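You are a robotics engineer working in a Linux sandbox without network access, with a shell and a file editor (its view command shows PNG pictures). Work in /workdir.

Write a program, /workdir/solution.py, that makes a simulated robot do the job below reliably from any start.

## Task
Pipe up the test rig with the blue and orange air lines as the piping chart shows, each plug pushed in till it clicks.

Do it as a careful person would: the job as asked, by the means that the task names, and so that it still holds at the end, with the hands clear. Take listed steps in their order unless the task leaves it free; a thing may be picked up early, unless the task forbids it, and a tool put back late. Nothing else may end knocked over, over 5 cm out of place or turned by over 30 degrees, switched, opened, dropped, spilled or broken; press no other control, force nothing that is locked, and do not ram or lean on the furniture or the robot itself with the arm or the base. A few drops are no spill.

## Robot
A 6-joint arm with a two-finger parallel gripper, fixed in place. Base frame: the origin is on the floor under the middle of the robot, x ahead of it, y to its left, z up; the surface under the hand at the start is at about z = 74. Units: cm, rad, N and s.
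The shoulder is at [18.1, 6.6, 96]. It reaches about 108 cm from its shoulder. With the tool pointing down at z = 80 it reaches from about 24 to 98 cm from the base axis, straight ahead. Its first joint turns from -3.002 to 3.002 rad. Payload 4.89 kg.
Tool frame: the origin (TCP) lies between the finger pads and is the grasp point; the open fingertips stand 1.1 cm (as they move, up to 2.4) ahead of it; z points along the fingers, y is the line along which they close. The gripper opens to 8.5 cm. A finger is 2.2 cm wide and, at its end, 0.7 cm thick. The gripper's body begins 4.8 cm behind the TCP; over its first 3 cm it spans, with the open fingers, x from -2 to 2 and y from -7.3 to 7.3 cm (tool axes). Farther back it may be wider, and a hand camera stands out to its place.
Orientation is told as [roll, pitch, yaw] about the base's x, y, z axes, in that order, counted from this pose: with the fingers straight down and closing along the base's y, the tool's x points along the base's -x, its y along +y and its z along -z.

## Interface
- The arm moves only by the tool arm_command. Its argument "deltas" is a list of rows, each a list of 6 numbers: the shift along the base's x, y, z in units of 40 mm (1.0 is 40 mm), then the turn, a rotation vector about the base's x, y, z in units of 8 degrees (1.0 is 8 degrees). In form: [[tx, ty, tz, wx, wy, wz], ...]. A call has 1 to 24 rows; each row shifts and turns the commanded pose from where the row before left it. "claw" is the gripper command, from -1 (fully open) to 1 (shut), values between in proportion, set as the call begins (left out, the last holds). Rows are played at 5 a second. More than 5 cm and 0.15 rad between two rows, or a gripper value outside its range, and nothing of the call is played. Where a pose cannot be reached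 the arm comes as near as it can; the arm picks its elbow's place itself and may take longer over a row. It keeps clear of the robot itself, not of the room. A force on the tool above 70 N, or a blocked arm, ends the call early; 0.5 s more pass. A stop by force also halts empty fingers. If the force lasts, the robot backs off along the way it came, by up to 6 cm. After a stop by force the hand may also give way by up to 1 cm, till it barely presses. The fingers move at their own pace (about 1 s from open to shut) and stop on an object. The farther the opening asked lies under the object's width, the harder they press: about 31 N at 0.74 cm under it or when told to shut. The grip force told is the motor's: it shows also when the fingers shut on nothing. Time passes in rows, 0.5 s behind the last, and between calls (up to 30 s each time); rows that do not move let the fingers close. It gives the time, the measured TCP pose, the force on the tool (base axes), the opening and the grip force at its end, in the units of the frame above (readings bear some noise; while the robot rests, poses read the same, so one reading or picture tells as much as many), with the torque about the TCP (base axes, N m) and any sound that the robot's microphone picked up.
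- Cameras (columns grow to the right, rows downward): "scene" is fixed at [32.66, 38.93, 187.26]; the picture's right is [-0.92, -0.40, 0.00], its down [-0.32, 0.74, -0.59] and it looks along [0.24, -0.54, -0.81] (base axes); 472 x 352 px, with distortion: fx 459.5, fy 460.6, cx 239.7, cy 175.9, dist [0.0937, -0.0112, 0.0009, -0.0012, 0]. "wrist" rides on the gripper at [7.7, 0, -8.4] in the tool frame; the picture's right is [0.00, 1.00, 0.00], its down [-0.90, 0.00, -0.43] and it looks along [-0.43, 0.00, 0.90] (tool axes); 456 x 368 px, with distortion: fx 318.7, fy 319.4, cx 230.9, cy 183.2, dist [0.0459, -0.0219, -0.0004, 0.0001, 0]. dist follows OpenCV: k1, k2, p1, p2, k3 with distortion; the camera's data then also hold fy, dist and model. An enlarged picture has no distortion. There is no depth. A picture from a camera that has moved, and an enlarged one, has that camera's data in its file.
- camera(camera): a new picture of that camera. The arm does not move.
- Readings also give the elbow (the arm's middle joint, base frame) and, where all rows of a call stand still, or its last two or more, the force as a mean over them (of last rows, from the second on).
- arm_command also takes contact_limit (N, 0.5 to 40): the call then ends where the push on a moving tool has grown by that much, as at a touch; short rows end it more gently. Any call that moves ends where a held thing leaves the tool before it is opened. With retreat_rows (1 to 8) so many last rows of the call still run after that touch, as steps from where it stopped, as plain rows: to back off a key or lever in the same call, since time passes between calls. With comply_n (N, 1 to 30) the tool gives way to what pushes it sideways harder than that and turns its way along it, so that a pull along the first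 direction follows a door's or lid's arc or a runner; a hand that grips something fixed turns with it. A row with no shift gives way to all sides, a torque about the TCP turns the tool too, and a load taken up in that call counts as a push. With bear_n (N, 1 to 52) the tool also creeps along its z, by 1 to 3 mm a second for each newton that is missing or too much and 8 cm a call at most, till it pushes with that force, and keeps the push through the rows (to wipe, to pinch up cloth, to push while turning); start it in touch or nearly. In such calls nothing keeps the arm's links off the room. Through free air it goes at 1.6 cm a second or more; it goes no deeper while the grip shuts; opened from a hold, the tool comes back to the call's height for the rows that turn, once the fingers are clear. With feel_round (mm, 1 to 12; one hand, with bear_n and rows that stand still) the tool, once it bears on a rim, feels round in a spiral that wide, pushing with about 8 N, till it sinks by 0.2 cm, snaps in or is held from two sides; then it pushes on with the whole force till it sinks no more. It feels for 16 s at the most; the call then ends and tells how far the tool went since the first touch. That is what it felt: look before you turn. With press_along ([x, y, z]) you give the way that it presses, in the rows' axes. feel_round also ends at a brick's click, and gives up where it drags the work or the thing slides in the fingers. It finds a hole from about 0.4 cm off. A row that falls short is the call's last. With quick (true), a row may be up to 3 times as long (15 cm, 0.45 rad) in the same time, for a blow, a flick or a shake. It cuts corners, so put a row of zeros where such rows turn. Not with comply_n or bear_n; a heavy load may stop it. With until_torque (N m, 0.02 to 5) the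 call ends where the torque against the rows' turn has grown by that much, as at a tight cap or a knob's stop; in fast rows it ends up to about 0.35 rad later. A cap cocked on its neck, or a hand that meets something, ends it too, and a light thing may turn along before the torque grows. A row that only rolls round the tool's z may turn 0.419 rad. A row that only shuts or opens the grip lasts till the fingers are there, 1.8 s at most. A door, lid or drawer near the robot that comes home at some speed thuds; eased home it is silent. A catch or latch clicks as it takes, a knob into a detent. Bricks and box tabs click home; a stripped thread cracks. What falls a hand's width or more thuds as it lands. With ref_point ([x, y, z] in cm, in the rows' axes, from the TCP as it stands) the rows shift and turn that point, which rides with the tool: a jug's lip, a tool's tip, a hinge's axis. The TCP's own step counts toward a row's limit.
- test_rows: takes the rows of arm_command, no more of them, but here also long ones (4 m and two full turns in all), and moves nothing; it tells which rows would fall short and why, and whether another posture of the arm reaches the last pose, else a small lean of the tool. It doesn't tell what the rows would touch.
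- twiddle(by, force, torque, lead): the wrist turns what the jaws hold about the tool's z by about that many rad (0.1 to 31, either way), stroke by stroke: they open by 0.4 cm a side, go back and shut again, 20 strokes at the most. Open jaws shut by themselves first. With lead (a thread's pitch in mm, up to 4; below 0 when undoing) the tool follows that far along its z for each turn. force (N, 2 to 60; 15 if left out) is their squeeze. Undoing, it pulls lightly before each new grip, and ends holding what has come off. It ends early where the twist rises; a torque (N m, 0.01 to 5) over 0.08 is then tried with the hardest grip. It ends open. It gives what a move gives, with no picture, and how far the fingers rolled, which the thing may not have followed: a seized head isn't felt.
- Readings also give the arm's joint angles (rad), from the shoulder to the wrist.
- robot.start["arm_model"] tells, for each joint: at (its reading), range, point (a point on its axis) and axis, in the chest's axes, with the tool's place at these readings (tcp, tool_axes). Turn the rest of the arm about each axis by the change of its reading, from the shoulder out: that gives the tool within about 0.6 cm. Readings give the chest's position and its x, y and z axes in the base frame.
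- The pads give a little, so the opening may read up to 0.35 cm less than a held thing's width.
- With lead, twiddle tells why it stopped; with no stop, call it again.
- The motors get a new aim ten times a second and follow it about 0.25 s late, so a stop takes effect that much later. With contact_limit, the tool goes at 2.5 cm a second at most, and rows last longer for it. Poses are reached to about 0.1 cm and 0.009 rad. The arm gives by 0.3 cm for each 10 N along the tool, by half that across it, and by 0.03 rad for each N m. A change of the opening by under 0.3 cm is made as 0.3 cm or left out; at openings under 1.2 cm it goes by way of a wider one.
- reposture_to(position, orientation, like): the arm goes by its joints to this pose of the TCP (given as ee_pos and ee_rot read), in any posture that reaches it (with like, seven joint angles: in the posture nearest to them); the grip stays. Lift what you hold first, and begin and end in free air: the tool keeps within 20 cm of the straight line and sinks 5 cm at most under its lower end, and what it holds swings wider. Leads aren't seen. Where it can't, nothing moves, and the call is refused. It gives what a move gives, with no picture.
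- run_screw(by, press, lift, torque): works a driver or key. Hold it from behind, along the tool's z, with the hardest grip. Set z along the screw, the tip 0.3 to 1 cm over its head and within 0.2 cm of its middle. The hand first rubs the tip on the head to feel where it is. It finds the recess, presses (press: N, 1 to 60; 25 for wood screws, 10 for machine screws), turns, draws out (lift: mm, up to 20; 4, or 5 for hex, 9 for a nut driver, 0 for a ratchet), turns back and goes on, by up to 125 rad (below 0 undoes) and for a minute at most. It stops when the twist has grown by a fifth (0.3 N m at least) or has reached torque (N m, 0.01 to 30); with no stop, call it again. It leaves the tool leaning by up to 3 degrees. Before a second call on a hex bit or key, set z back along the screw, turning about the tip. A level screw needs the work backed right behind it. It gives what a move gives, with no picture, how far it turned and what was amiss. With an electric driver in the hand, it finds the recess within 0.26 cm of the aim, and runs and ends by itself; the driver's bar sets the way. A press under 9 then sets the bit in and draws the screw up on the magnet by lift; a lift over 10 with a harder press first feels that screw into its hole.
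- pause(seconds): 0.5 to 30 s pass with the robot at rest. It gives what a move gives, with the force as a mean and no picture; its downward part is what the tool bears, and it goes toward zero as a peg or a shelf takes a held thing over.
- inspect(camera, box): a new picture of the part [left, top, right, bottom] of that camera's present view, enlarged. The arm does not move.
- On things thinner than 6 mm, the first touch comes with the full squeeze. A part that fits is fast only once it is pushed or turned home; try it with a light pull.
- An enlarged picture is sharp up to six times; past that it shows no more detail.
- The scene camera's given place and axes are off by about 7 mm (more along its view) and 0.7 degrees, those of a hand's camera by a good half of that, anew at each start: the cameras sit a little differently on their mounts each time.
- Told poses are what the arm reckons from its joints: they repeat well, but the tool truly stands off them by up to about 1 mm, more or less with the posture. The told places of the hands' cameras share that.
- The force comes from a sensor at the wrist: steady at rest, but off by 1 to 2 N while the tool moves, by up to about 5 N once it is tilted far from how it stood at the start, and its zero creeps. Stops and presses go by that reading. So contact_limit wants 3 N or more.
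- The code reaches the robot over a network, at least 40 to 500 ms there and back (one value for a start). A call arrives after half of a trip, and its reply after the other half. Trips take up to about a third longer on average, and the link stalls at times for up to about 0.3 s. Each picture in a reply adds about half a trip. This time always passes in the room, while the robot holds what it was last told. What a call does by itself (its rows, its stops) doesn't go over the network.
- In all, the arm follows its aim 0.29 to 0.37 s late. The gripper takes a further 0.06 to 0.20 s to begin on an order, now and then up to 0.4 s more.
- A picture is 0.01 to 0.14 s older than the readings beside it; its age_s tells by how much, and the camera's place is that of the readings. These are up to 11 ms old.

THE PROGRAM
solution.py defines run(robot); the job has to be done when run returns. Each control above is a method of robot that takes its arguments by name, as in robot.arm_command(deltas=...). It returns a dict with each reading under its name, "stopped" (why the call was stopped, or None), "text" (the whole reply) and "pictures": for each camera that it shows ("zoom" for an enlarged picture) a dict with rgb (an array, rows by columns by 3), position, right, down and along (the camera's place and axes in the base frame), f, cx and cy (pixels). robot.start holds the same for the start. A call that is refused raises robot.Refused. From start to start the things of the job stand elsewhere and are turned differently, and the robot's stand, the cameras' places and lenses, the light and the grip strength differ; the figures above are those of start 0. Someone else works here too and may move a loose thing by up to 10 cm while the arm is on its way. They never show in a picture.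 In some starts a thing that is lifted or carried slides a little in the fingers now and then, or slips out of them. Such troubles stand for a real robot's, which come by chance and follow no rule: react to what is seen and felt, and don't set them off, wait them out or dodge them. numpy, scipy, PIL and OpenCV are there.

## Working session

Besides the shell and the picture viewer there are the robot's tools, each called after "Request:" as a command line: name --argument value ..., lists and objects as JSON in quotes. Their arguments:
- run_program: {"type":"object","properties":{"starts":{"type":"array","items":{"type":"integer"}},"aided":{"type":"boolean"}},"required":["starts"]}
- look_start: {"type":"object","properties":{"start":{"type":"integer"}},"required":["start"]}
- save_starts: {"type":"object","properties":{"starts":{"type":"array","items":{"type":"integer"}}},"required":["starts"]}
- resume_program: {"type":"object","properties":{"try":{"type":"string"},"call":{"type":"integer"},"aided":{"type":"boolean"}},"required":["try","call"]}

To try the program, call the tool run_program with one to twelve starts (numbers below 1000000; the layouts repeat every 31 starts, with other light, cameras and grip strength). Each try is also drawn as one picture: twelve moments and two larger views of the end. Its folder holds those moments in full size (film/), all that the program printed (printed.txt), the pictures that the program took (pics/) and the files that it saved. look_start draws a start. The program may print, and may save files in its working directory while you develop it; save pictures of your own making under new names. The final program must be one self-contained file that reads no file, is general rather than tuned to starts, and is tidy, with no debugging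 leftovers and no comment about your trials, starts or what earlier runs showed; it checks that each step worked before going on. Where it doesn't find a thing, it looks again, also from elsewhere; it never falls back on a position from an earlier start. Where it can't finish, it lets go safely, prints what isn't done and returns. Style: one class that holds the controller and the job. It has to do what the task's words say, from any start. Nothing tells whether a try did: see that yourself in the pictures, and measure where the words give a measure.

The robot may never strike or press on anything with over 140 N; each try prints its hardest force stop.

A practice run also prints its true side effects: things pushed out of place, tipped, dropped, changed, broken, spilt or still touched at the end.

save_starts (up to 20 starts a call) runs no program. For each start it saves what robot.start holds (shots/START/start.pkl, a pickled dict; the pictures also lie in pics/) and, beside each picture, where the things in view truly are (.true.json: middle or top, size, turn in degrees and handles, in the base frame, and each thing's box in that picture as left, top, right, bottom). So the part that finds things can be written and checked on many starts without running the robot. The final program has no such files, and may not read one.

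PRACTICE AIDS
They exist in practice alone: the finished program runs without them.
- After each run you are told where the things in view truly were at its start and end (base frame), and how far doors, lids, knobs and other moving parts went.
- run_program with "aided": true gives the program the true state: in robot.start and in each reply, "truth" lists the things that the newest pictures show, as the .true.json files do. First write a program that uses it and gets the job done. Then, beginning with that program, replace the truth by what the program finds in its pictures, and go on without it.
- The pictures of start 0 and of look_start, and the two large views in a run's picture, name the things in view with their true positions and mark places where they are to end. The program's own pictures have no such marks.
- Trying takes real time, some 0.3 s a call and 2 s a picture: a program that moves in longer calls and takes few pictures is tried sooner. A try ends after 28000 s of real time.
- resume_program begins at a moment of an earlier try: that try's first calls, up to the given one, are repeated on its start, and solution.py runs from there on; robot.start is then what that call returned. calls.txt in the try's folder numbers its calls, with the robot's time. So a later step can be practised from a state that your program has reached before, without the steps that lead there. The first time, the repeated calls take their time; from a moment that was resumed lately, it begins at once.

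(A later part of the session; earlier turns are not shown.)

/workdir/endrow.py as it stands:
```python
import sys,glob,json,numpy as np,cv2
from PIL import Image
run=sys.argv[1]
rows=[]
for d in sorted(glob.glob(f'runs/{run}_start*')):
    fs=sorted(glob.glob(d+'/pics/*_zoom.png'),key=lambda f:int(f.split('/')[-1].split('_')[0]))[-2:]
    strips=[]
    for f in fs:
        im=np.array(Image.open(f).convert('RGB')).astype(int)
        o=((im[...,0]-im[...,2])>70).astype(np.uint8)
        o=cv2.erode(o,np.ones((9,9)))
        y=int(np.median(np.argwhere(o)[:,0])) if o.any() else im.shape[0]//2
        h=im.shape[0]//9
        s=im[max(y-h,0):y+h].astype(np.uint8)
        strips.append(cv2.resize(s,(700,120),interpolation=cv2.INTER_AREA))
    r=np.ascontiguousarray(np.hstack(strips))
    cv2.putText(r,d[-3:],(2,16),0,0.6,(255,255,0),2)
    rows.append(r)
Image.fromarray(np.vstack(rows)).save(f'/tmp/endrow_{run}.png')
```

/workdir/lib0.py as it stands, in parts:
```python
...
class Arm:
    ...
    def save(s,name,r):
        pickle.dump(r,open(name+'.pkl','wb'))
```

View /tmp/endrow_028.png

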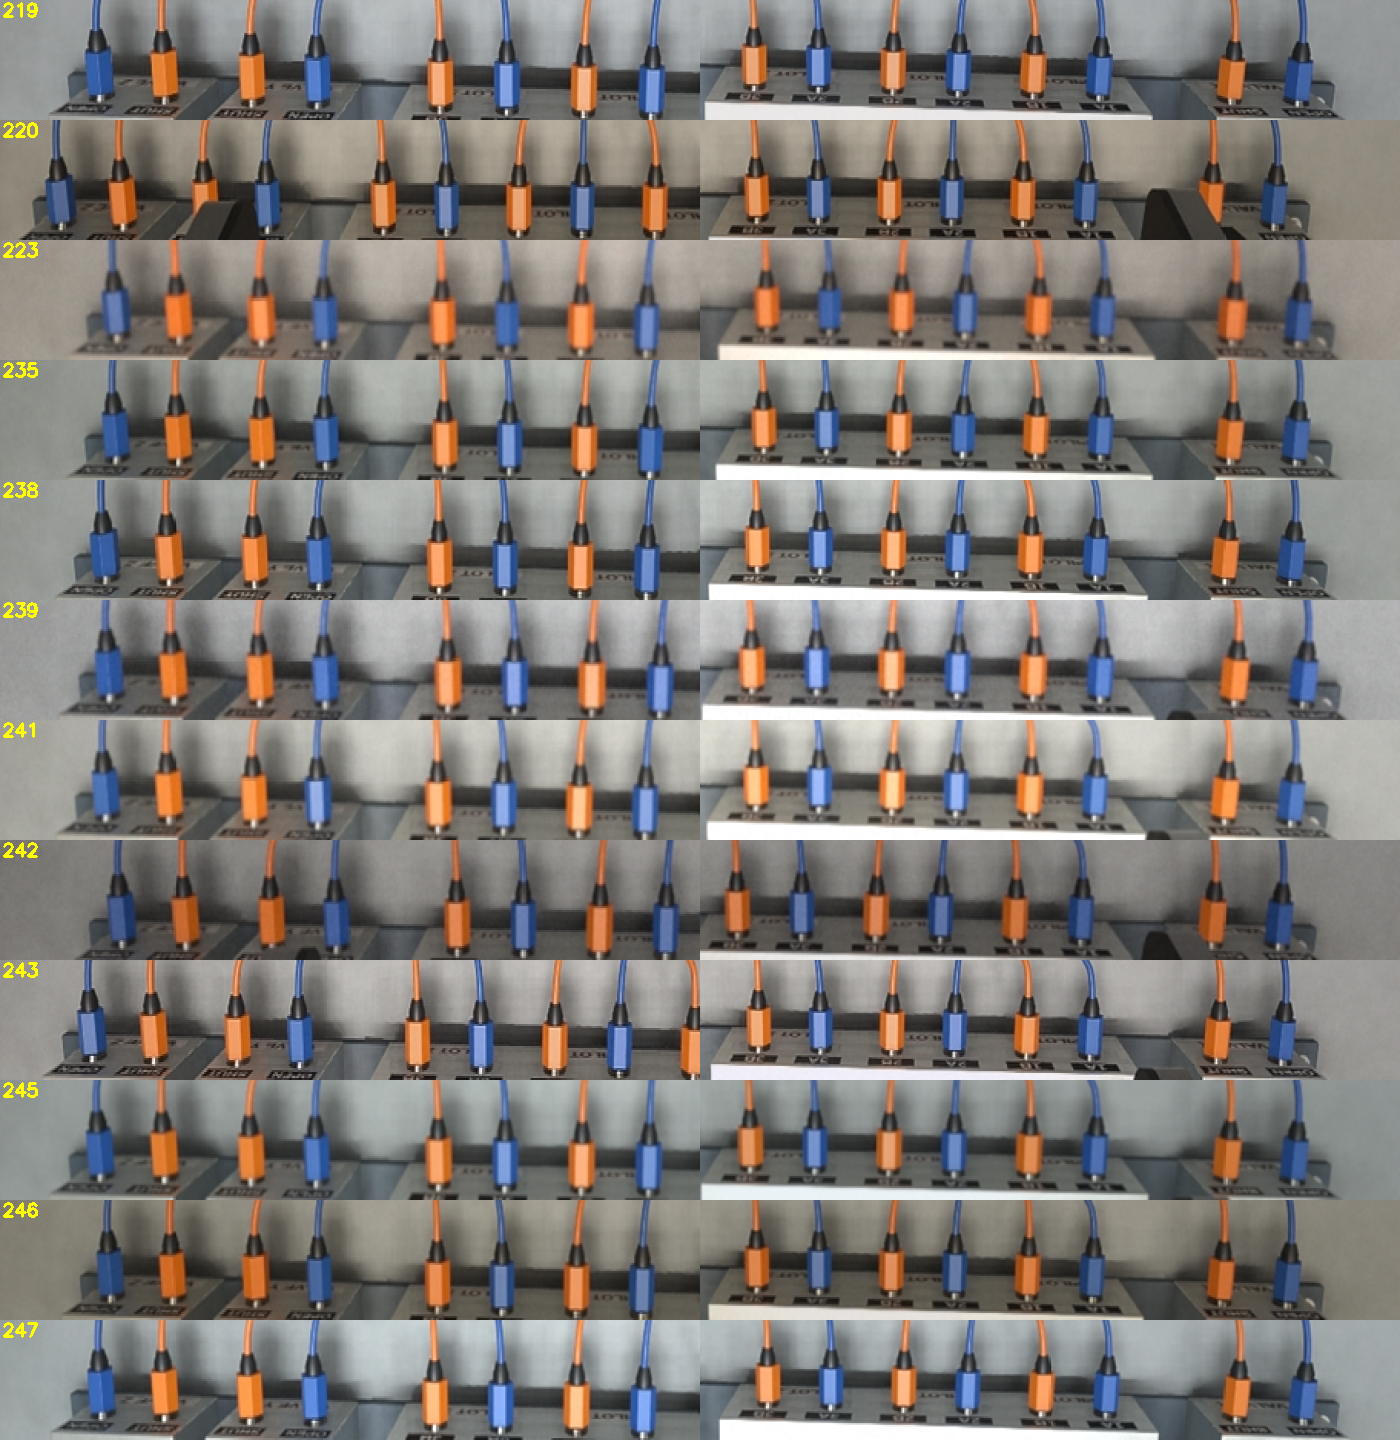

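Request:
run_program --starts '[317,318,319,320,321,322,323,324,325,326,327,330]' --aided false

```text
start 317: the program ran to its end; ended at 1007 s after 472 calls; force stops 0; side effects: none; picture: runs/029_start317/film.png
truly, at the start (base frame, cm): blue air line middle [67.4, -25.8, 74.3]; blue line plug middle [80.1, -29.5, 74.7], turned -119.0 degrees; blue line plug middle [76.8, -34.1, 74.7], turned -112.0 degrees; orange air line middle [64.5, -22.4, 74.5]; orange line plug middle [75.6, -16.7, 74.7], turned -82.0 degrees; orange line plug middle [77.7, -22.0, 74.7], turned -75.0 degrees; blue air line middle [65.9, 3.0, 74.3]; blue line plug middle [78.4, 6.0, 74.7], turned -89.0 degrees; blue line plug middle [78.5, 0.4, 74.7], turned -89.0 degrees; orange air line middle [57.5, -11.3, 74.3]; orange line plug middle [69.8, -7.3, 74.7], turned -85.0 degrees; orange line plug middle [70.3, -12.9, 74.7], turned -85.0 degrees; blue air line middle [56.4, -53.7, 74.3]; blue line plug middle [68.9, -50.8, 74.7], turned -89.0 degrees; blue line plug middle [69.0, -56.4, 74.7], turned -89.0 degrees; orange air line middle [66.6, -48.6, 74.3]
truly, at the end (base frame, cm): blue air line middle [74.1, -27.5, 76.0]; blue line plug middle [83.6, -11.9, 78.2], turned -90.0 degrees; blue line plug middle [83.6, -41.9, 78.2], turned -90.0 degrees; orange air line middle [74.0, -30.5, 76.1]; orange line plug middle [83.6, -16.1, 78.2], turned -90.0 degrees; orange line plug middle [83.5, -46.1, 78.2], turned -90.0 degrees; blue air line middle [72.2, -10.1, 76.1]; blue line plug middle [83.6, 0.6, 78.2], turned -90.0 degrees; blue line plug middle [83.6, -20.9, 78.1], turned -90.0 degrees; orange air line middle [72.3, -14.3, 76.0]; orange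 line plug middle [83.6, -3.6, 78.2], turned -90.0 degrees; orange line plug middle [83.6, -25.1, 78.2], turned -90.0 degrees; blue air line middle [73.0, -42.9, 76.1]; blue line plug middle [83.6, -29.9, 78.1], turned -90.0 degrees; blue line plug middle [83.6, -55.9, 78.2], turned -90.0 degrees; orange air line middle [74.4, -38.3, 76.1]

start 318: the program ran to its end; ended at 1028 s after 481 calls; force stops 0; side effects: none; picture: runs/029_start318/film.png
truly, at the start (base frame, cm): blue air line middle [48.5, -21.0, 74.3]; blue line plug middle [61.4, -19.8, 74.7], turned -97.0 degrees; blue line plug middle [60.6, -25.4, 74.7], turned -97.0 degrees; orange air line middle [52.3, -12.8, 74.3]; orange line plug middle [64.5, -8.8, 74.7], turned -85.0 degrees; orange line plug middle [65.0, -14.4, 74.7], turned -85.0 degrees; blue air line middle [51.1, 19.1, 74.3]; blue line plug middle [63.6, 16.1, 74.7], turned -116.0 degrees; blue line plug middle [61.2, 11.1, 74.7], turned -116.0 degrees; orange air line middle [57.8, 7.1, 74.3]; orange line plug middle [70.4, 4.3, 74.7], turned -115.0 degrees; orange line plug middle [68.0, -0.8, 74.7], turned -115.0 degrees; blue air line middle [48.3, -50.0, 74.3]; blue line plug middle [59.4, -43.3, 74.7], turned -71.0 degrees; blue line plug middle [61.2, -48.6, 74.7], turned -71.0 degrees; orange air line middle [53.9, -31.5, 74.3]
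truly, at the end (base frame, cm): blue air line middle [63.8, -16.8, 76.2]; blue line plug middle [73.5, -1.9, 78.2], turned -91.0 degrees; blue line plug middle [73.6, -31.9, 78.2], turned -90.0 degrees; orange air line middle [63.9, -21.1, 76.0]; orange line plug middle [73.6, -6.1, 78.2], turned -90.0 degrees; orange line plug middle [73.5, -36.1, 78.2], turned -90.0 degrees; blue air line middle [62.1, -0.2, 76.2]; blue line plug middle [73.5, 10.6, 78.2], turned -91.0 degrees; blue line plug middle [73.5, -10.9, 78.1], turned -90.0 degrees; orange air line middle [62.3, -4.3, 75.9]; orange line plug middle [73.6, 6.4, 78.2], turned -90.0 degrees; orange line plug middle [73.6, -15.1, 78.2], turned -90.0 degrees; blue air line middle [62.9, -32.9, 76.2]; blue line plug middle [73.5, -19.9, 78.1], turned -90.0 degrees; blue line plug middle [73.6, -45.9, 78.2], turned -90.0 degrees; orange air line middle [61.8, -32.9, 75.7]

start 319: the program ran to its end; ended at 990 s after 482 calls; force stops 0; side effects: none; picture: runs/029_start319/film.png
truly, at the start (base frame, cm): blue air line middle [68.1, -34.9, 74.3]; blue line plug middle [80.7, -32.4, 74.7], turned -92.0 degrees; blue line plug middle [80.6, -38.0, 74.7], turned -92.0 degrees; orange air line middle [60.7, -27.6, 74.3]; orange line plug middle [72.6, -22.6, 74.7], turned -80.0 degrees; orange line plug middle [73.6, -28.1, 74.7], turned -80.0 degrees; blue air line middle [66.4, -3.1, 74.3]; blue line plug middle [79.1, -0.8, 74.7], turned -92.0 degrees; blue line plug middle [78.9, -6.4, 74.7], turned -92.0 degrees; orange air line middle [64.2, -18.8, 74.3]; orange line plug middle [75.4, -12.5, 74.7], turned -73.0 degrees; orange line plug middle [77.0, -17.9, 74.7], turned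 -73.0 degrees; blue air line middle [56.4, -58.1, 74.3]; blue line plug middle [69.3, -57.0, 74.7], turned -98.0 degrees; blue line plug middle [68.5, -62.6, 74.7], turned -98.0 degrees; orange air line middle [51.0, -40.8, 74.0]
truly, at the end (base frame, cm): blue air line middle [73.9, -32.6, 76.2]; blue line plug middle [83.6, -17.0, 78.2], turned -88.0 degrees; blue line plug middle [83.5, -46.9, 78.2], turned -92.0 degrees; orange air line middle [73.9, -35.5, 76.2]; orange line plug middle [83.5, -21.1, 78.2], turned -90.0 degrees; orange line plug middle [83.5, -51.1, 78.2], turned -91.0 degrees; blue air line middle [72.2, -16.0, 76.1]; blue line plug middle [83.6, -4.4, 78.2], turned -90.0 degrees; blue line plug middle [83.5, -25.9, 78.2], turned -90.0 degrees; orange air line middle [72.4, -18.4, 76.0]; orange line plug middle [83.6, -8.6, 78.2], turned -90.0 degrees; orange line plug middle [83.5, -30.1, 78.2], turned -90.0 degrees; blue air line middle [72.9, -48.0, 76.1]; blue line plug middle [83.5, -34.9, 78.2], turned -90.0 degrees; blue line plug middle [83.6, -60.9, 78.2], turned -90.0 degrees; orange air line middle [71.7, -47.8, 76.1]

start 320: the program ran to its end; ended at 1378 s after 547 calls; force stops 0; side effects: none; picture: runs/029_start320/film.png
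truly, at the start (base frame, cm): blue air line middle [53.4, -37.0, 74.3]; blue line plug middle [66.2, -38.1, 74.7], turned -108.0 degrees; blue line plug middle [64.5, -43.5, 74.7], turned -108.0 degrees; orange air line middle [55.6, -27.9, 74.3]; orange line plug middle [68.4, -27.8, 74.7], turned -102.0 degrees; orange line plug middle [67.3, -33.3, 74.7], turned -102.0 degrees; blue air line middle [55.0, -12.6, 74.3]; blue line plug middle [65.3, -4.8, 74.7], turned -65.0 degrees; blue line plug middle [67.6, -9.9, 74.7], turned -65.0 degrees; orange air line middle [49.4, -18.1, 74.4]; orange line plug middle [61.7, -14.8, 74.7], turned -85.0 degrees; orange line plug middle [62.2, -20.6, 74.7], turned -91.0 degrees; blue air line middle [41.9, -61.0, 74.3]; blue line plug middle [54.6, -61.7, 74.7], turned -105.0 degrees; blue line plug middle [53.4, -67.2, 74.7], turned -108.0 degrees; orange air line middle [49.1, -56.4, 74.3]
truly, at the end (base frame, cm): blue air line middle [63.9, -37.6, 76.2]; blue line plug middle [73.6, -21.9, 78.2], turned -90.0 degrees; blue line plug middle [73.6, -51.9, 78.2], turned -90.0 degrees; orange air line middle [64.1, -40.6, 76.1]; orange line plug middle [73.6, -26.1, 78.2], turned -90.0 degrees; orange line plug middle [73.6, -56.1, 78.2], turned -91.0 degrees; blue air line middle [62.2, -20.1, 76.1]; blue line plug middle [73.5, -9.4, 78.2], turned -90.0 degrees; blue line plug middle [73.6, -30.9, 78.1], turned -90.0 degrees; orange air line middle [62.2, -24.3, 76.0]; orange line plug middle [73.6, -13.6, 78.2], turned -90.0 degrees; orange line plug middle [73.5, -35.1, 78.1], turned -90.0 degrees; blue air line middle [63.0, -52.5, 76.3]; blue line plug middle [73.5, -39.9, 78.1], turned -90.0 degrees; blue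 line plug middle [73.6, -65.9, 78.2], turned -90.0 degrees; orange air line middle [61.8, -53.2, 75.8]

start 321: the program ran to its end; ended at 1075 s after 479 calls; force stops 0; side effects: none; picture: runs/029_start321/film.png
truly, at the start (base frame, cm): blue air line middle [62.7, -24.7, 74.3]; blue line plug middle [75.5, -24.0, 74.7], turned -99.0 degrees; blue line plug middle [74.6, -29.5, 74.7], turned -99.0 degrees; orange air line middle [72.0, -21.2, 74.3]; orange line plug middle [82.5, -20.2, 74.7], turned -69.0 degrees; orange line plug middle [84.5, -25.5, 74.7], turned -69.0 degrees; blue air line middle [66.1, 2.5, 74.5]; blue line plug middle [76.2, 9.8, 74.7], turned -70.0 degrees; blue line plug middle [79.5, 4.2, 74.7], turned -72.0 degrees; orange air line middle [64.7, 1.5, 74.3]; orange line plug middle [77.1, -1.2, 74.7], turned -119.0 degrees; orange line plug middle [75.0, -6.4, 74.7], turned -114.0 degrees; blue air line middle [58.0, -48.9, 74.2]; blue line plug middle [70.8, -47.2, 74.7], turned -95.0 degrees; blue line plug middle [70.3, -52.8, 74.7], turned -95.0 degrees; orange air line middle [65.3, -40.2, 74.3]
truly, at the end (base frame, cm): blue air line middle [78.9, -22.1, 76.0]; blue line plug middle [88.6, -6.9, 78.2], turned -90.0 degrees; blue line plug middle [88.6, -36.9, 78.2], turned -90.0 degrees; orange air line middle [79.4, -25.1, 76.2]; orange line plug middle [88.5, -11.1, 78.2], turned -90.0 degrees; orange line plug middle [88.5, -41.1, 78.2], turned -90.0 degrees; blue air line middle [77.1, -5.4, 76.1]; blue line plug middle [88.5, 5.6, 78.2], turned -90.0 degrees; blue line plug middle [88.6, -15.9, 78.1], turned -90.0 degrees; orange air line middle [77.2, -9.3, 76.0]; orange line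 plug middle [88.6, 1.4, 78.2], turned -90.0 degrees; orange line plug middle [88.5, -20.1, 78.2], turned -90.0 degrees; blue air line middle [77.9, -38.1, 76.3]; blue line plug middle [88.5, -24.9, 78.1], turned -90.0 degrees; blue line plug middle [88.6, -50.9, 78.2], turned -90.0 degrees; orange air line middle [76.8, -38.0, 75.8]

start 322: the program ran to its end; ended at 1143 s after 571 calls; force stops 0; side effects: none; picture: runs/029_start322/film.png
truly, at the start (base frame, cm): blue air line middle [56.8, -29.5, 74.3]; blue line plug middle [69.7, -28.5, 74.7], turned -98.0 degrees; blue line plug middle [68.9, -34.1, 74.7], turned -98.0 degrees; orange air line middle [62.2, -19.9, 74.3]; orange line plug middle [75.0, -19.1, 74.7], turned -99.0 degrees; orange line plug middle [74.1, -24.7, 74.7], turned -99.0 degrees; blue air line middle [53.0, 4.6, 74.3]; blue line plug middle [65.4, 1.1, 74.7], turned -118.0 degrees; blue line plug middle [62.8, -3.8, 74.7], turned -118.0 degrees; orange air line middle [62.5, -8.1, 74.3]; orange line plug middle [73.0, -0.6, 74.7], turned -70.0 degrees; orange line plug middle [75.0, -5.8, 74.7], turned -70.0 degrees; blue air line middle [60.5, -63.8, 74.3]; blue line plug middle [70.0, -55.1, 74.7], turned -60.0 degrees; blue line plug middle [72.8, -60.0, 74.7], turned -60.0 degrees; orange air line middle [60.1, -47.1, 74.3]
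truly, at the end (base frame, cm): blue air line middle [68.9, -27.5, 76.2]; blue line plug middle [78.6, -11.9, 78.2], turned -90.0 degrees; blue line plug middle [78.5, -41.9, 78.2], turned -90.0 degrees; orange air line middle [69.1, -30.4, 76.1]; orange line plug middle [78.6, -16.1, 78.2], turned -90.0 degrees; orange line plug middle [78.5, -46.1, 78.1], turned -90.0 degrees; blue air line middle [67.2, -11.2, 76.2]; blue line plug middle [78.6, 0.6, 78.2], turned -90.0 degrees; blue line plug middle [78.6, -20.9, 78.2], turned -90.0 degrees; orange air line middle [67.2, -13.5, 76.2]; orange line plug middle [78.5, -3.6, 78.2], turned -90.0 degrees; orange line plug middle [78.5, -25.1, 78.2], turned -90.0 degrees; blue air line middle [68.0, -43.0, 76.1]; blue line plug middle [78.6, -29.9, 78.2], turned -90.0 degrees; blue line plug middle [78.6, -55.9, 78.2], turned -90.0 degrees; orange air line middle [66.8, -43.1, 75.7]

start 323: the program ran to its end; ended at 1013 s after 482 calls; force stops 0; side effects: none; picture: runs/029_start323/film.png
truly, at the start (base frame, cm): blue air line middle [71.9, -30.9, 74.3]; blue line plug middle [80.9, -21.6, 74.7], turned -56.0 degrees; blue line plug middle [83.8, -26.3, 74.7], turned -56.0 degrees; orange air line middle [69.3, -12.5, 74.3]; orange line plug middle [81.7, -9.0, 74.7], turned -87.0 degrees; orange line plug middle [82.0, -14.6, 74.7], turned -87.0 degrees; blue air line middle [61.6, 5.2, 74.3]; blue line plug middle [73.2, 10.8, 74.7], turned -77.0 degrees; blue line plug middle [74.4, 5.3, 74.7], turned -77.0 degrees; orange air line middle [72.4, -0.7, 74.3]; orange line plug middle [83.4, 6.1, 74.7], turned -71.0 degrees; orange line plug middle [85.2, 0.8, 74.7], turned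 -71.0 degrees; blue air line middle [60.0, -37.9, 74.3]; blue line plug middle [72.1, -41.4, 74.8], turned -118.0 degrees; blue line plug middle [70.3, -45.8, 74.7], turned -119.0 degrees; orange air line middle [72.9, -42.7, 74.3]
truly, at the end (base frame, cm): blue air line middle [79.0, -17.7, 76.1]; blue line plug middle [88.5, -1.9, 78.2], turned -89.0 degrees; blue line plug middle [88.6, -31.9, 78.2], turned -90.0 degrees; orange air line middle [78.9, -20.4, 76.4]; orange line plug middle [88.5, -6.1, 78.2], turned -90.0 degrees; orange line plug middle [88.5, -36.1, 78.2], turned -90.0 degrees; blue air line middle [77.2, 0.0, 76.0]; blue line plug middle [88.6, 10.6, 78.2], turned -90.0 degrees; blue line plug middle [88.6, -10.9, 78.2], turned -90.0 degrees; orange air line middle [77.3, -4.2, 75.9]; orange line plug middle [88.5, 6.4, 78.2], turned -90.0 degrees; orange line plug middle [88.5, -15.1, 78.2], turned -90.0 degrees; blue air line middle [77.9, -32.7, 76.4]; blue line plug middle [88.6, -19.9, 78.2], turned -90.0 degrees; blue line plug middle [88.6, -45.9, 78.2], turned -90.0 degrees; orange air line middle [76.8, -32.5, 75.9]

start 324: the program ran to its end; ended at 950 s after 463 calls; force stops 0; side effects: none; picture: runs/029_start324/film.png
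truly, at the start (base frame, cm): blue air line middle [67.3, -23.1, 74.5]; blue line plug middle [80.0, -26.3, 74.7], turned -116.0 degrees; blue line plug middle [77.0, -31.5, 74.7], turned -116.0 degrees; orange air line middle [65.2, -23.2, 74.3]; orange line plug middle [75.7, -15.7, 74.7], turned -70.0 degrees; orange line plug middle [78.0, -21.1, 74.7], turned -67.0 degrees; blue air line middle [60.3, 3.1, 74.3]; blue line plug middle [72.4, 7.5, 74.7], turned -82.0 degrees; blue line plug middle [73.2, 1.9, 74.7], turned -82.0 degrees; orange air line middle [70.1, -0.8, 74.3]; orange line plug middle [83.1, 1.6, 74.7], turned -121.0 degrees; orange line plug middle [80.2, -3.1, 74.7], turned -121.0 degrees; blue air line middle [61.7, -50.4, 74.3]; blue line plug middle [73.9, -46.4, 74.7], turned -84.0 degrees; blue line plug middle [74.5, -52.0, 74.7], turned -84.0 degrees; orange air line middle [71.5, -41.6, 74.3]
truly, at the end (base frame, cm): blue air line middle [78.9, -21.9, 75.8]; blue line plug middle [88.6, -6.9, 78.2], turned -90.0 degrees; blue line plug middle [88.6, -36.9, 78.2], turned -91.0 degrees; orange air line middle [79.1, -26.9, 76.3]; orange line plug middle [88.6, -11.1, 78.2], turned -90.0 degrees; orange line plug middle [88.6, -41.1, 78.2], turned -90.0 degrees; blue air line middle [77.2, -5.1, 76.1]; blue line plug middle [88.6, 5.6, 78.2], turned -90.0 degrees; blue line plug middle [88.6, -15.9, 78.2], turned -90.0 degrees; orange air line middle [77.9, -11.3, 76.0]; orange line plug middle [88.5, 1.4, 78.2], turned -90.0 degrees; orange line plug middle [88.5, -20.1, 78.2], turned -90.0 degrees; blue air line middle [77.9, -38.0, 76.2]; blue line plug middle [88.6, -24.9, 78.2], turned -90.0 degrees; blue line plug middle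 [88.5, -50.9, 78.2], turned -90.0 degrees; orange air line middle [76.8, -38.0, 75.8]

start 325: the program ran to its end; ended at 927 s after 465 calls; force stops 0; side effects: none; picture: runs/029_start325/film.png
truly, at the start (base frame, cm): blue air line middle [67.7, -28.2, 74.4]; blue line plug middle [77.6, -19.8, 74.7], turned -63.0 degrees; blue line plug middle [80.0, -24.9, 74.7], turned -63.0 degrees; orange air line middle [72.5, -13.5, 74.3]; orange line plug middle [84.7, -9.2, 74.7], turned -83.0 degrees; orange line plug middle [85.3, -14.8, 74.7], turned -83.0 degrees; blue air line middle [67.0, 13.6, 74.3]; blue line plug middle [79.8, 13.9, 74.7], turned -101.0 degrees; blue line plug middle [78.8, 8.4, 74.7], turned -101.0 degrees; orange air line middle [71.8, 3.1, 74.3]; orange line plug middle [84.6, 1.7, 74.7], turned -109.0 degrees; orange line plug middle [82.8, -3.6, 74.7], turned -109.0 degrees; blue air line middle [69.4, -48.4, 74.3]; blue line plug middle [81.5, -43.8, 74.7], turned -82.0 degrees; blue line plug middle [82.3, -49.4, 74.7], turned -82.0 degrees; orange air line middle [71.3, -35.2, 74.4]
truly, at the end (base frame, cm): blue air line middle [78.9, -17.3, 76.1]; blue line plug middle [88.6, -1.9, 78.2], turned -89.0 degrees; blue line plug middle [88.6, -31.9, 78.2], turned -90.0 degrees; orange air line middle [78.9, -21.1, 76.1]; orange line plug middle [88.5, -6.1, 78.2], turned -90.0 degrees; orange line plug middle [88.5, -36.1, 78.1], turned -90.0 degrees; blue air line middle [77.2, -0.1, 76.1]; blue line plug middle [88.6, 10.6, 78.2], turned -90.0 degrees; blue line plug middle [88.6, -10.9, 78.1], turned -90.0 degrees; orange air line middle [77.2, -4.4, 75.9]; orange line plug middle [88.5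, 6.4, 78.2], turned -90.0 degrees; orange line plug middle [88.6, -15.1, 78.2], turned -90.0 degrees; blue air line middle [78.0, -32.9, 76.1]; blue line plug middle [88.6, -19.9, 78.2], turned -90.0 degrees; blue line plug middle [88.6, -45.9, 78.2], turned -90.0 degrees; orange air line middle [77.2, -31.7, 75.8]

start 326: the program ran to its end; ended at 1158 s after 479 calls; force stops 0; side effects: none; picture: runs/029_start326/film.png
truly, at the start (base frame, cm): blue air line middle [49.2, -35.5, 74.4]; blue line plug middle [59.0, -27.4, 74.7], turned -64.0 degrees; blue line plug middle [61.8, -32.2, 74.7], turned -67.0 degrees; orange air line middle [57.5, -24.5, 74.3]; orange line plug middle [68.1, -25.3, 74.7], turned -79.0 degrees; orange line plug middle [69.2, -30.8, 74.7], turned -79.0 degrees; blue air line middle [54.7, 10.1, 74.3]; blue line plug middle [66.5, 4.8, 74.7], turned -126.0 degrees; blue line plug middle [63.2, 0.3, 74.7], turned -126.0 degrees; orange air line middle [50.2, -6.6, 74.3]; orange line plug middle [63.0, -8.3, 74.7], turned -111.0 degrees; orange line plug middle [61.0, -13.6, 74.7], turned -111.0 degrees; blue air line middle [56.5, -51.9, 74.3]; blue line plug middle [68.6, -56.4, 74.7], turned -123.0 degrees; blue line plug middle [65.5, -61.1, 74.7], turned -123.0 degrees; orange air line middle [51.3, -38.6, 74.5]
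truly, at the end (base frame, cm): blue air line middle [63.9, -27.0, 76.1]; blue line plug middle [73.6, -11.9, 78.2], turned -90.0 degrees; blue line plug middle [73.6, -41.9, 78.2], turned -90.0 degrees; orange air line middle [64.5, -30.3, 76.3]; orange line plug middle [73.6, -16.1, 78.2], turned -90.0 degrees; orange line plug middle [73.5, -46.1, 78.2], turned -90.0 degrees; blue air line middle [62.2, -10.1, 76.1]; blue line plug middle [73.6, 0.6, 78.2], turned -90.0 degrees; blue line plug middle [73.5, -20.9, 78.2], turned -90.0 degrees; orange air line middle [62.2, -14.4, 76.0]; orange line plug middle [73.5, -3.6, 78.2], turned -90.0 degrees; orange line plug middle [73.6, -25.1, 78.2], turned -90.0 degrees; blue air line middle [62.9, -42.5, 76.3]; blue line plug middle [73.6, -29.9, 78.2], turned -90.0 degrees; blue line plug middle [73.5, -55.9, 78.2], turned -90.0 degrees; orange air line middle [61.8, -42.8, 75.8]

start 327: the program ran to its end; ended at 1063 s after 460 calls; force stops 0; side effects: none; picture: runs/029_start327/film.png
truly, at the start (base frame, cm): blue air line middle [63.4, -23.3, 74.3]; blue line plug middle [76.1, -25.1, 74.7], turned -111.0 degrees; blue line plug middle [74.2, -30.4, 74.7], turned -110.0 degrees; orange air line middle [67.6, -12.1, 74.6]; orange line plug middle [80.0, -14.0, 74.7], turned -110.0 degrees; orange line plug middle [78.1, -19.3, 74.7], turned -109.0 degrees; blue air line middle [64.1, 3.0, 74.3]; blue line plug middle [75.4, 9.2, 74.7], turned -74.0 degrees; blue line plug middle [77.0, 3.8, 74.7], turned -74.0 degrees; orange air line middle [57.6, -13.1, 74.3]; orange line plug middle [69.9, -9.7, 74.7], turned -80.0 degrees; orange line plug middle [70.5, -15.4, 74.7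], turned -89.0 degrees; blue air line middle [59.3, -55.9, 74.3]; blue line plug middle [69.9, -48.7, 74.7], turned -68.0 degrees; blue line plug middle [72.0, -53.9, 74.7], turned -68.0 degrees; orange air line middle [65.4, -39.2, 74.3]
truly, at the end (base frame, cm): blue air line middle [73.9, -22.0, 76.0]; blue line plug middle [83.6, -6.9, 78.2], turned -90.0 degrees; blue line plug middle [83.6, -36.9, 78.2], turned -90.0 degrees; orange air line middle [73.8, -26.0, 76.3]; orange line plug middle [83.6, -11.1, 78.2], turned -90.0 degrees; orange line plug middle [83.5, -41.1, 78.2], turned -90.0 degrees; blue air line middle [72.1, -5.1, 76.1]; blue line plug middle [83.5, 5.6, 78.2], turned -90.0 degrees; blue line plug middle [83.5, -15.9, 78.1], turned -90.0 degrees; orange air line middle [72.2, -9.6, 76.0]; orange line plug middle [83.5, 1.4, 78.2], turned -90.0 degrees; orange line plug middle [83.5, -20.1, 78.2], turned -90.0 degrees; blue air line middle [72.9, -37.9, 76.2]; blue line plug middle [83.5, -24.9, 78.2], turned -90.0 degrees; blue line plug middle [83.5, -50.9, 78.2], turned -90.0 degrees; orange air line middle [71.8, -38.2, 75.8]

start 330: the program ran to its end; ended at 1154 s after 544 calls; force stops 0; side effects: none; picture: runs/029_start330/film.png
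truly, at the start (base frame, cm): blue air line middle [66.9, -23.6, 74.3]; blue line plug middle [79.8, -23.9, 74.7], turned -104.0 degrees; blue line plug middle [78.4, -29.3, 74.7], turned -104.0 degrees; orange air line middle [66.9, -12.6, 74.3]; orange line plug middle [79.8, -12.6, 74.7], turned -102.0 degrees; orange line plug middle [78.5, -18.0, 74.7], turned -102.0 degrees; blue air line middle [64.4, 1.5, 74.4]; blue line plug middle [75.7, 7.8, 74.7], turned -71.0 degrees; blue line plug middle [77.0, 2.9, 74.7], turned -70.0 degrees; orange air line middle [73.0, -4.0, 74.4]; orange line plug middle [85.6, -2.5, 74.7], turned -95.0 degrees; orange line plug middle [85.4, -8.1, 74.7], turned -94.0 degrees; blue air line middle [63.2, -46.3, 74.3]; blue line plug middle [75.7, -49.8, 74.7], turned -118.0 degrees; blue line plug middle [73.0, -54.7, 74.7], turned -118.0 degrees; orange air line middle [70.5, -35.2, 74.3]
truly, at the end (base frame, cm): blue air line middle [78.9, -22.7, 76.2]; blue line plug middle [88.5, -6.9, 78.2], turned -90.0 degrees; blue line plug middle [88.5, -36.9, 78.2], turned -90.0 degrees; orange air line middle [79.0, -25.4, 76.1]; orange line plug middle [88.5, -11.1, 78.2], turned -90.0 degrees; orange line plug middle [88.5, -41.1, 78.2], turned -90.0 degrees; blue air line middle [77.3, -4.4, 76.0]; blue line plug middle [88.5, 5.6, 78.2], turned -89.0 degrees; blue line plug middle [88.5, -15.9, 78.2], turned -91.0 degrees; orange air line middle [77.3, -9.9, 76.3]; orange line plug middle [88.5, -20.1, 78.2], turned 90.0 degrees; orange line plug middle [88.5, 1.4, 78.2], turned 90.0 degrees; blue air line middle [78.0, -37.7, 76.2]; blue line plug middle [88.6, -24.9, 78.2], turned -90.0 degrees; blue line plug middle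 [88.6, -50.9, 78.2], turned -90.0 degrees; orange air line middle [76.9, -38.0, 75.7]
```

```bash
cd /workdir; cat runs/029_start*/printed.txt | wc -c; python3 endrow.py 029; python3 - <<'E'
import glob,numpy as np
from PIL import Image
rows=[]
for s in (317,319,330):
    d=f'runs/029_start{s}'
    fs=sorted(glob.glob(d+'/pics/*_zoom.png'),key=lambda f:int(f.split('/')[-1].split('_')[0]))[-6:]
    ims=[Image.open(f).convert('RGB').resize((500,403)) for f in (fs[0],fs[4],fs[5])]
    rows.append(np.hstack([np.array(i) for i in ims]))
Image.fromarray(np.vstack(rows)).save('/tmp/odd_029.png')
E
```

```text
0
```

View /tmp/endrow_029.png

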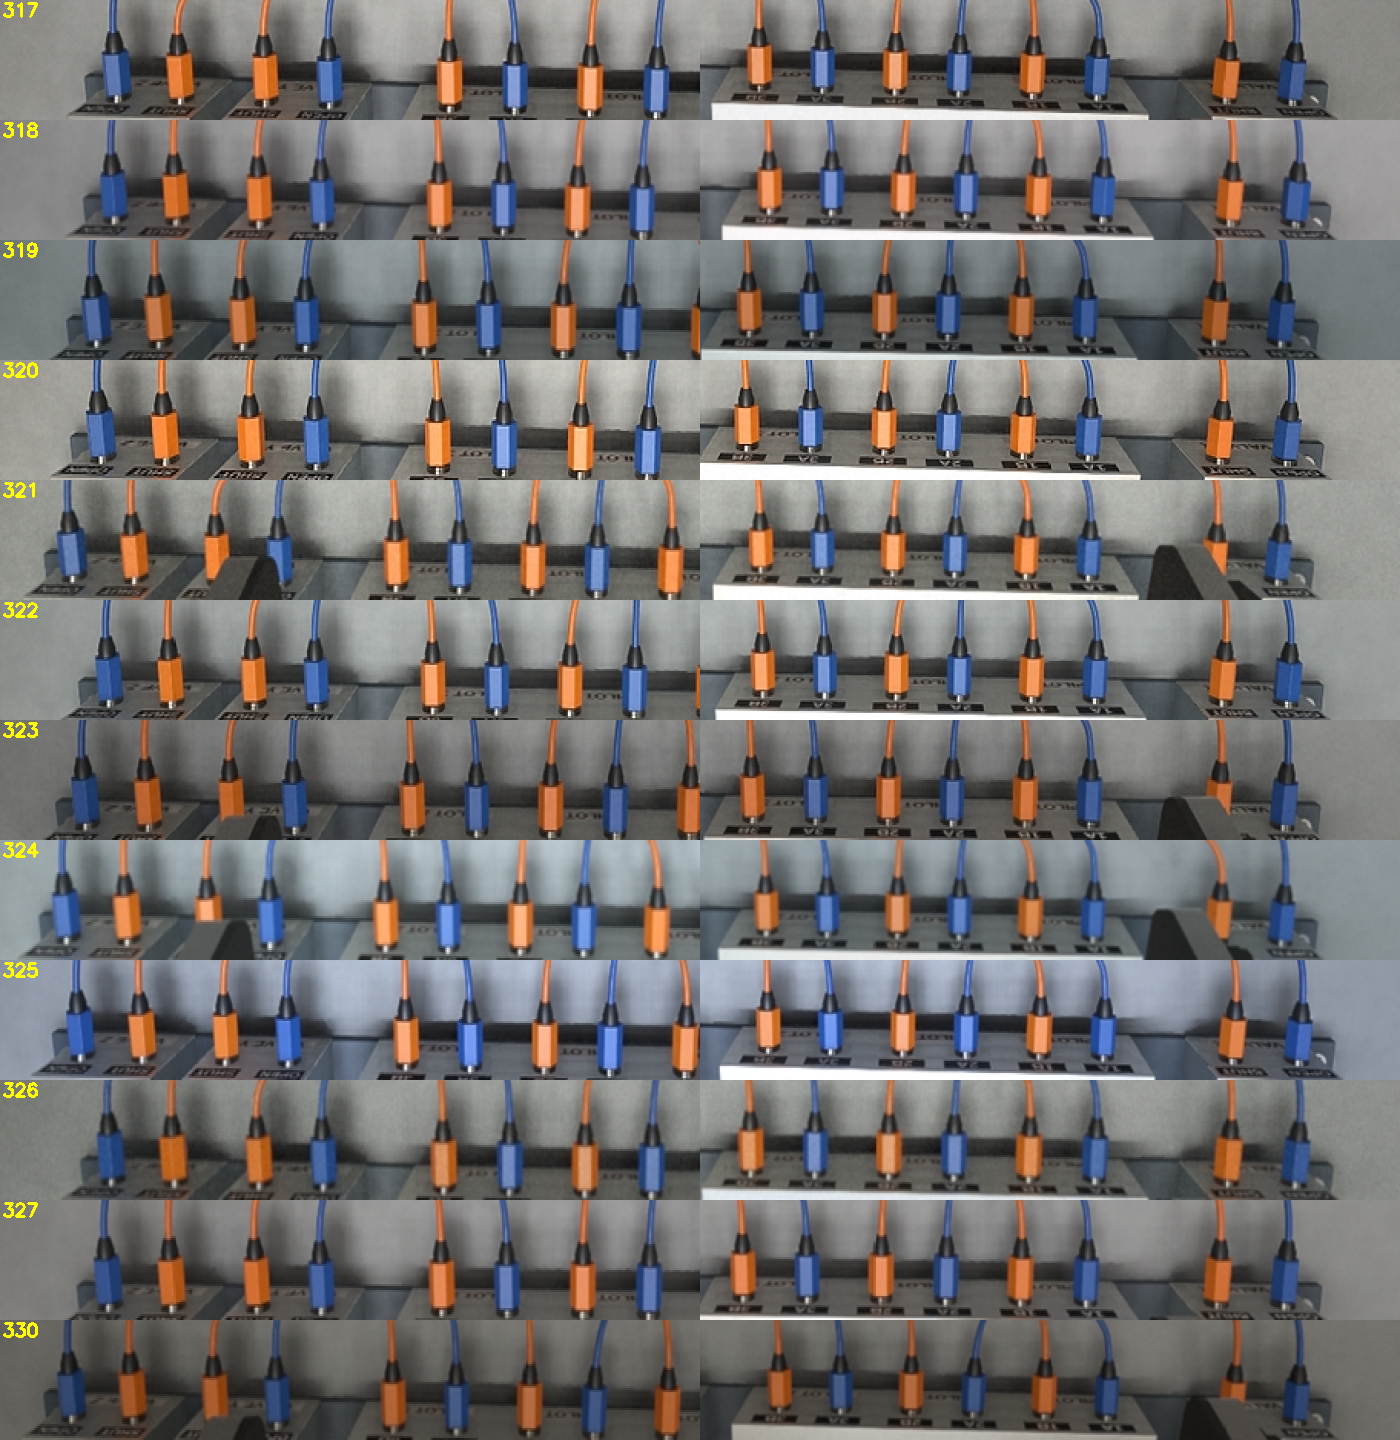

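View /tmp/odd_029.png

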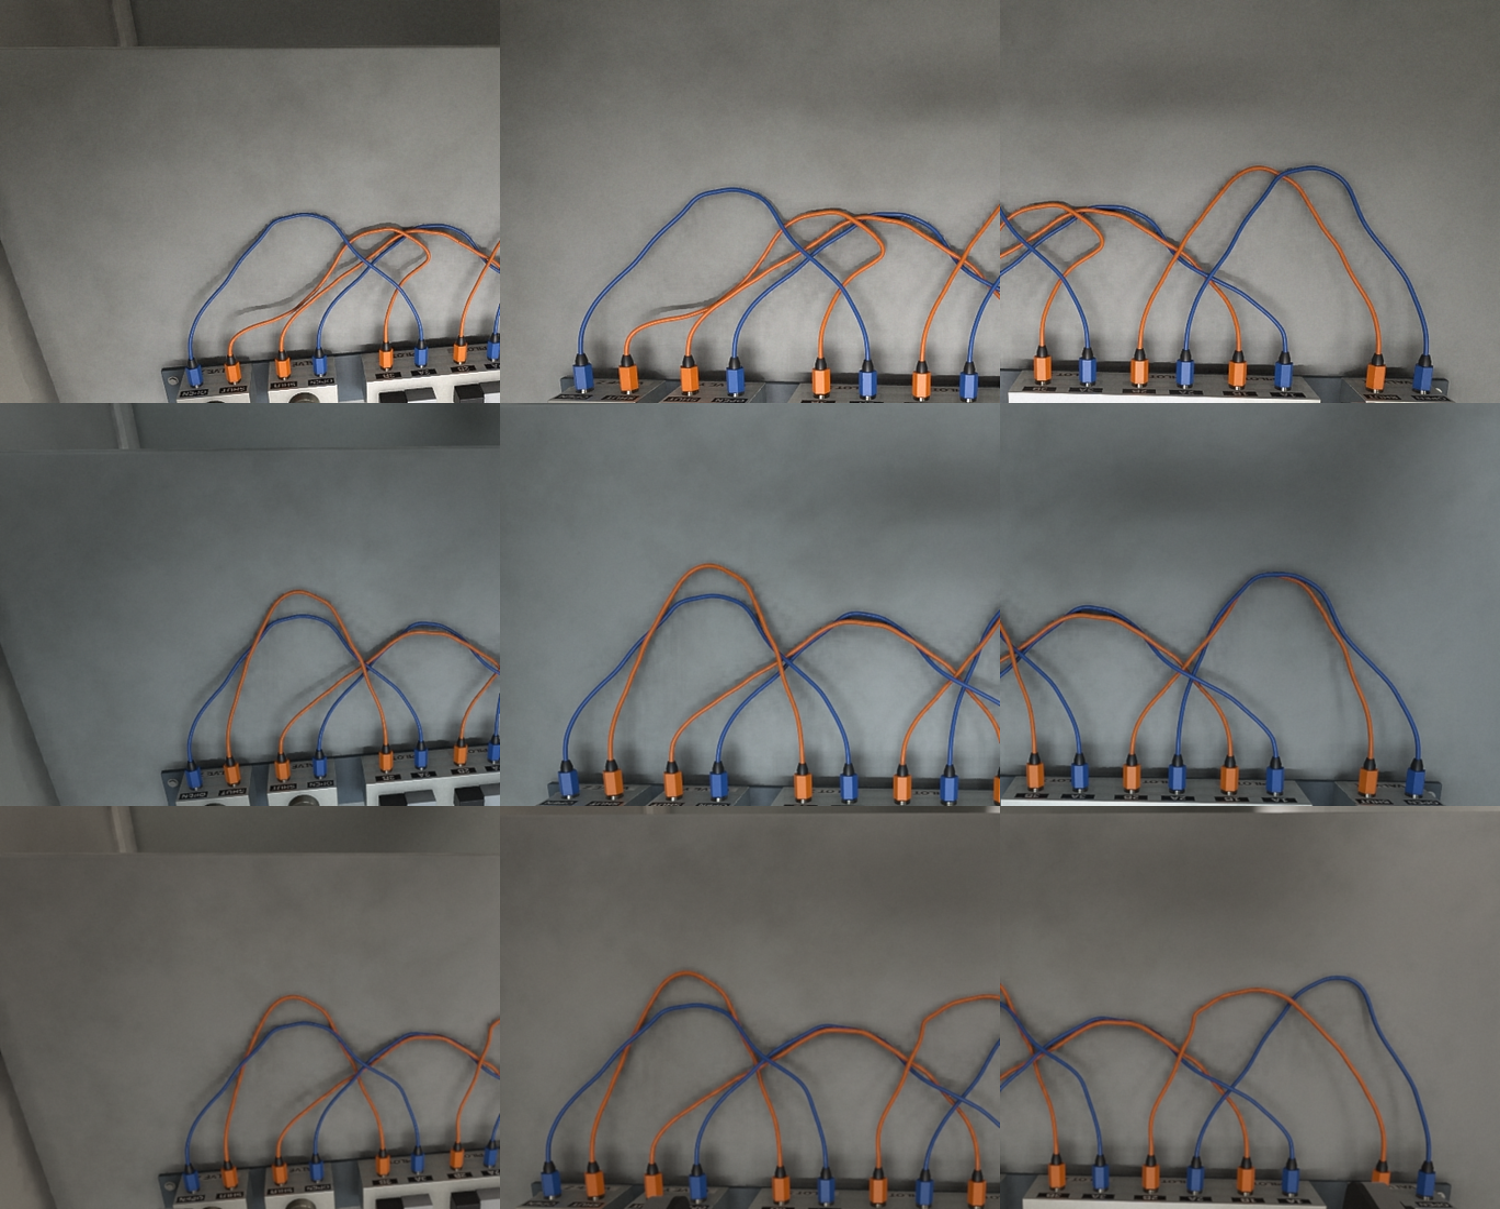

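```bash
cd /workdir && md5sum solution.py runs/028_start219/solution.py runs/029_start330/solution.py && python3 - <<'E'
import glob,json,numpy as np
for d in sorted(glob.glob('runs/028_start*')+glob.glob('runs/029_start*')):
    fs=sorted(glob.glob(d+'/pics/*_zoom.json'),key=lambda f:int(f.split('/')[-1].split('_')[0]))
    seq=''
    for f in fs:
        j=json.load(open(f)); z=j['position'][2]-74
        seq+= 'S' if z>38 else ('c' if j['along'][2]>-0.86 and z>28 else ('E' if z>18.5 else 'H'))
    import re
    seq=re.sub('S+','|',seq)
    parts=[p for p in seq.split('|')[1:] if p]
    print(d[-3:],'close looks',len(parts),'look without insertion',sum(p=='E' for p in parts),'insertions',sum('H' in p for p in parts),'repeat pushes',sum(max(p.count('H')-1,0) for p in parts),[p for p in parts if p!='EH'])
E
```

```text
57d4e2a62d5ecf9ffd967817cbf0373e  solution.py
57d4e2a62d5ecf9ffd967817cbf0373e  runs/028_start219/solution.py
57d4e2a62d5ecf9ffd967817cbf0373e  runs/029_start330/solution.py
219 close looks 12 look without insertion 0 insertions 12 repeat pushes 0 []
220 close looks 13 look without insertion 1 insertions 12 repeat pushes 0 ['E']
223 close looks 12 look without insertion 0 insertions 12 repeat pushes 0 []
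235 close looks 13 look without insertion 1 insertions 12 repeat pushes 0 ['E']
238 close looks 12 look without insertion 0 insertions 12 repeat pushes 4 ['EHHHHH']
239 close looks 12 look without insertion 0 insertions 12 repeat pushes 0 []
241 close looks 12 look without insertion 0 insertions 12 repeat pushes 0 []
242 close looks 12 look without insertion 0 insertions 12 repeat pushes 0 []
243 close looks 14 look without insertion 2 insertions 12 repeat pushes 0 ['E', 'E']
245 close looks 12 look without insertion 0 insertions 12 repeat pushes 0 []
246 close looks 12 look without insertion 0 insertions 12 repeat pushes 0 []
247 close looks 12 look without insertion 0 insertions 12 repeat pushes 0 []
317 close looks 12 look without insertion 0 insertions 12 repeat pushes 0 []
318 close looks 12 look without insertion 0 insertions 12 repeat pushes 0 []
319 close looks 12 look without insertion 0 insertions 12 repeat pushes 0 []
320 close looks 12 look without insertion 0 insertions 12 repeat pushes 0 []
321 close looks 13 look without insertion 1 insertions 12 repeat pushes 0 ['E']
322 close looks 12 look without insertion 0 insertions 12 repeat pushes 4 ['EHHHHH']
323 close looks 12 look without insertion 0 insertions 12 repeat pushes 0 []
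324 close looks 12 look without insertion 0 insertions 12 repeat pushes 0 []
325 close looks 12 look without insertion 0 insertions 12 repeat pushes 0 []
326 close looks 12 look without insertion 0 insertions 12 repeat pushes 0 []
327 close looks 12 look without insertion 0 insertions 12 repeat pushes 0 []
330 close looks 13 look without insertion 1 insertions 12 repeat pushes 0 ['E']
```

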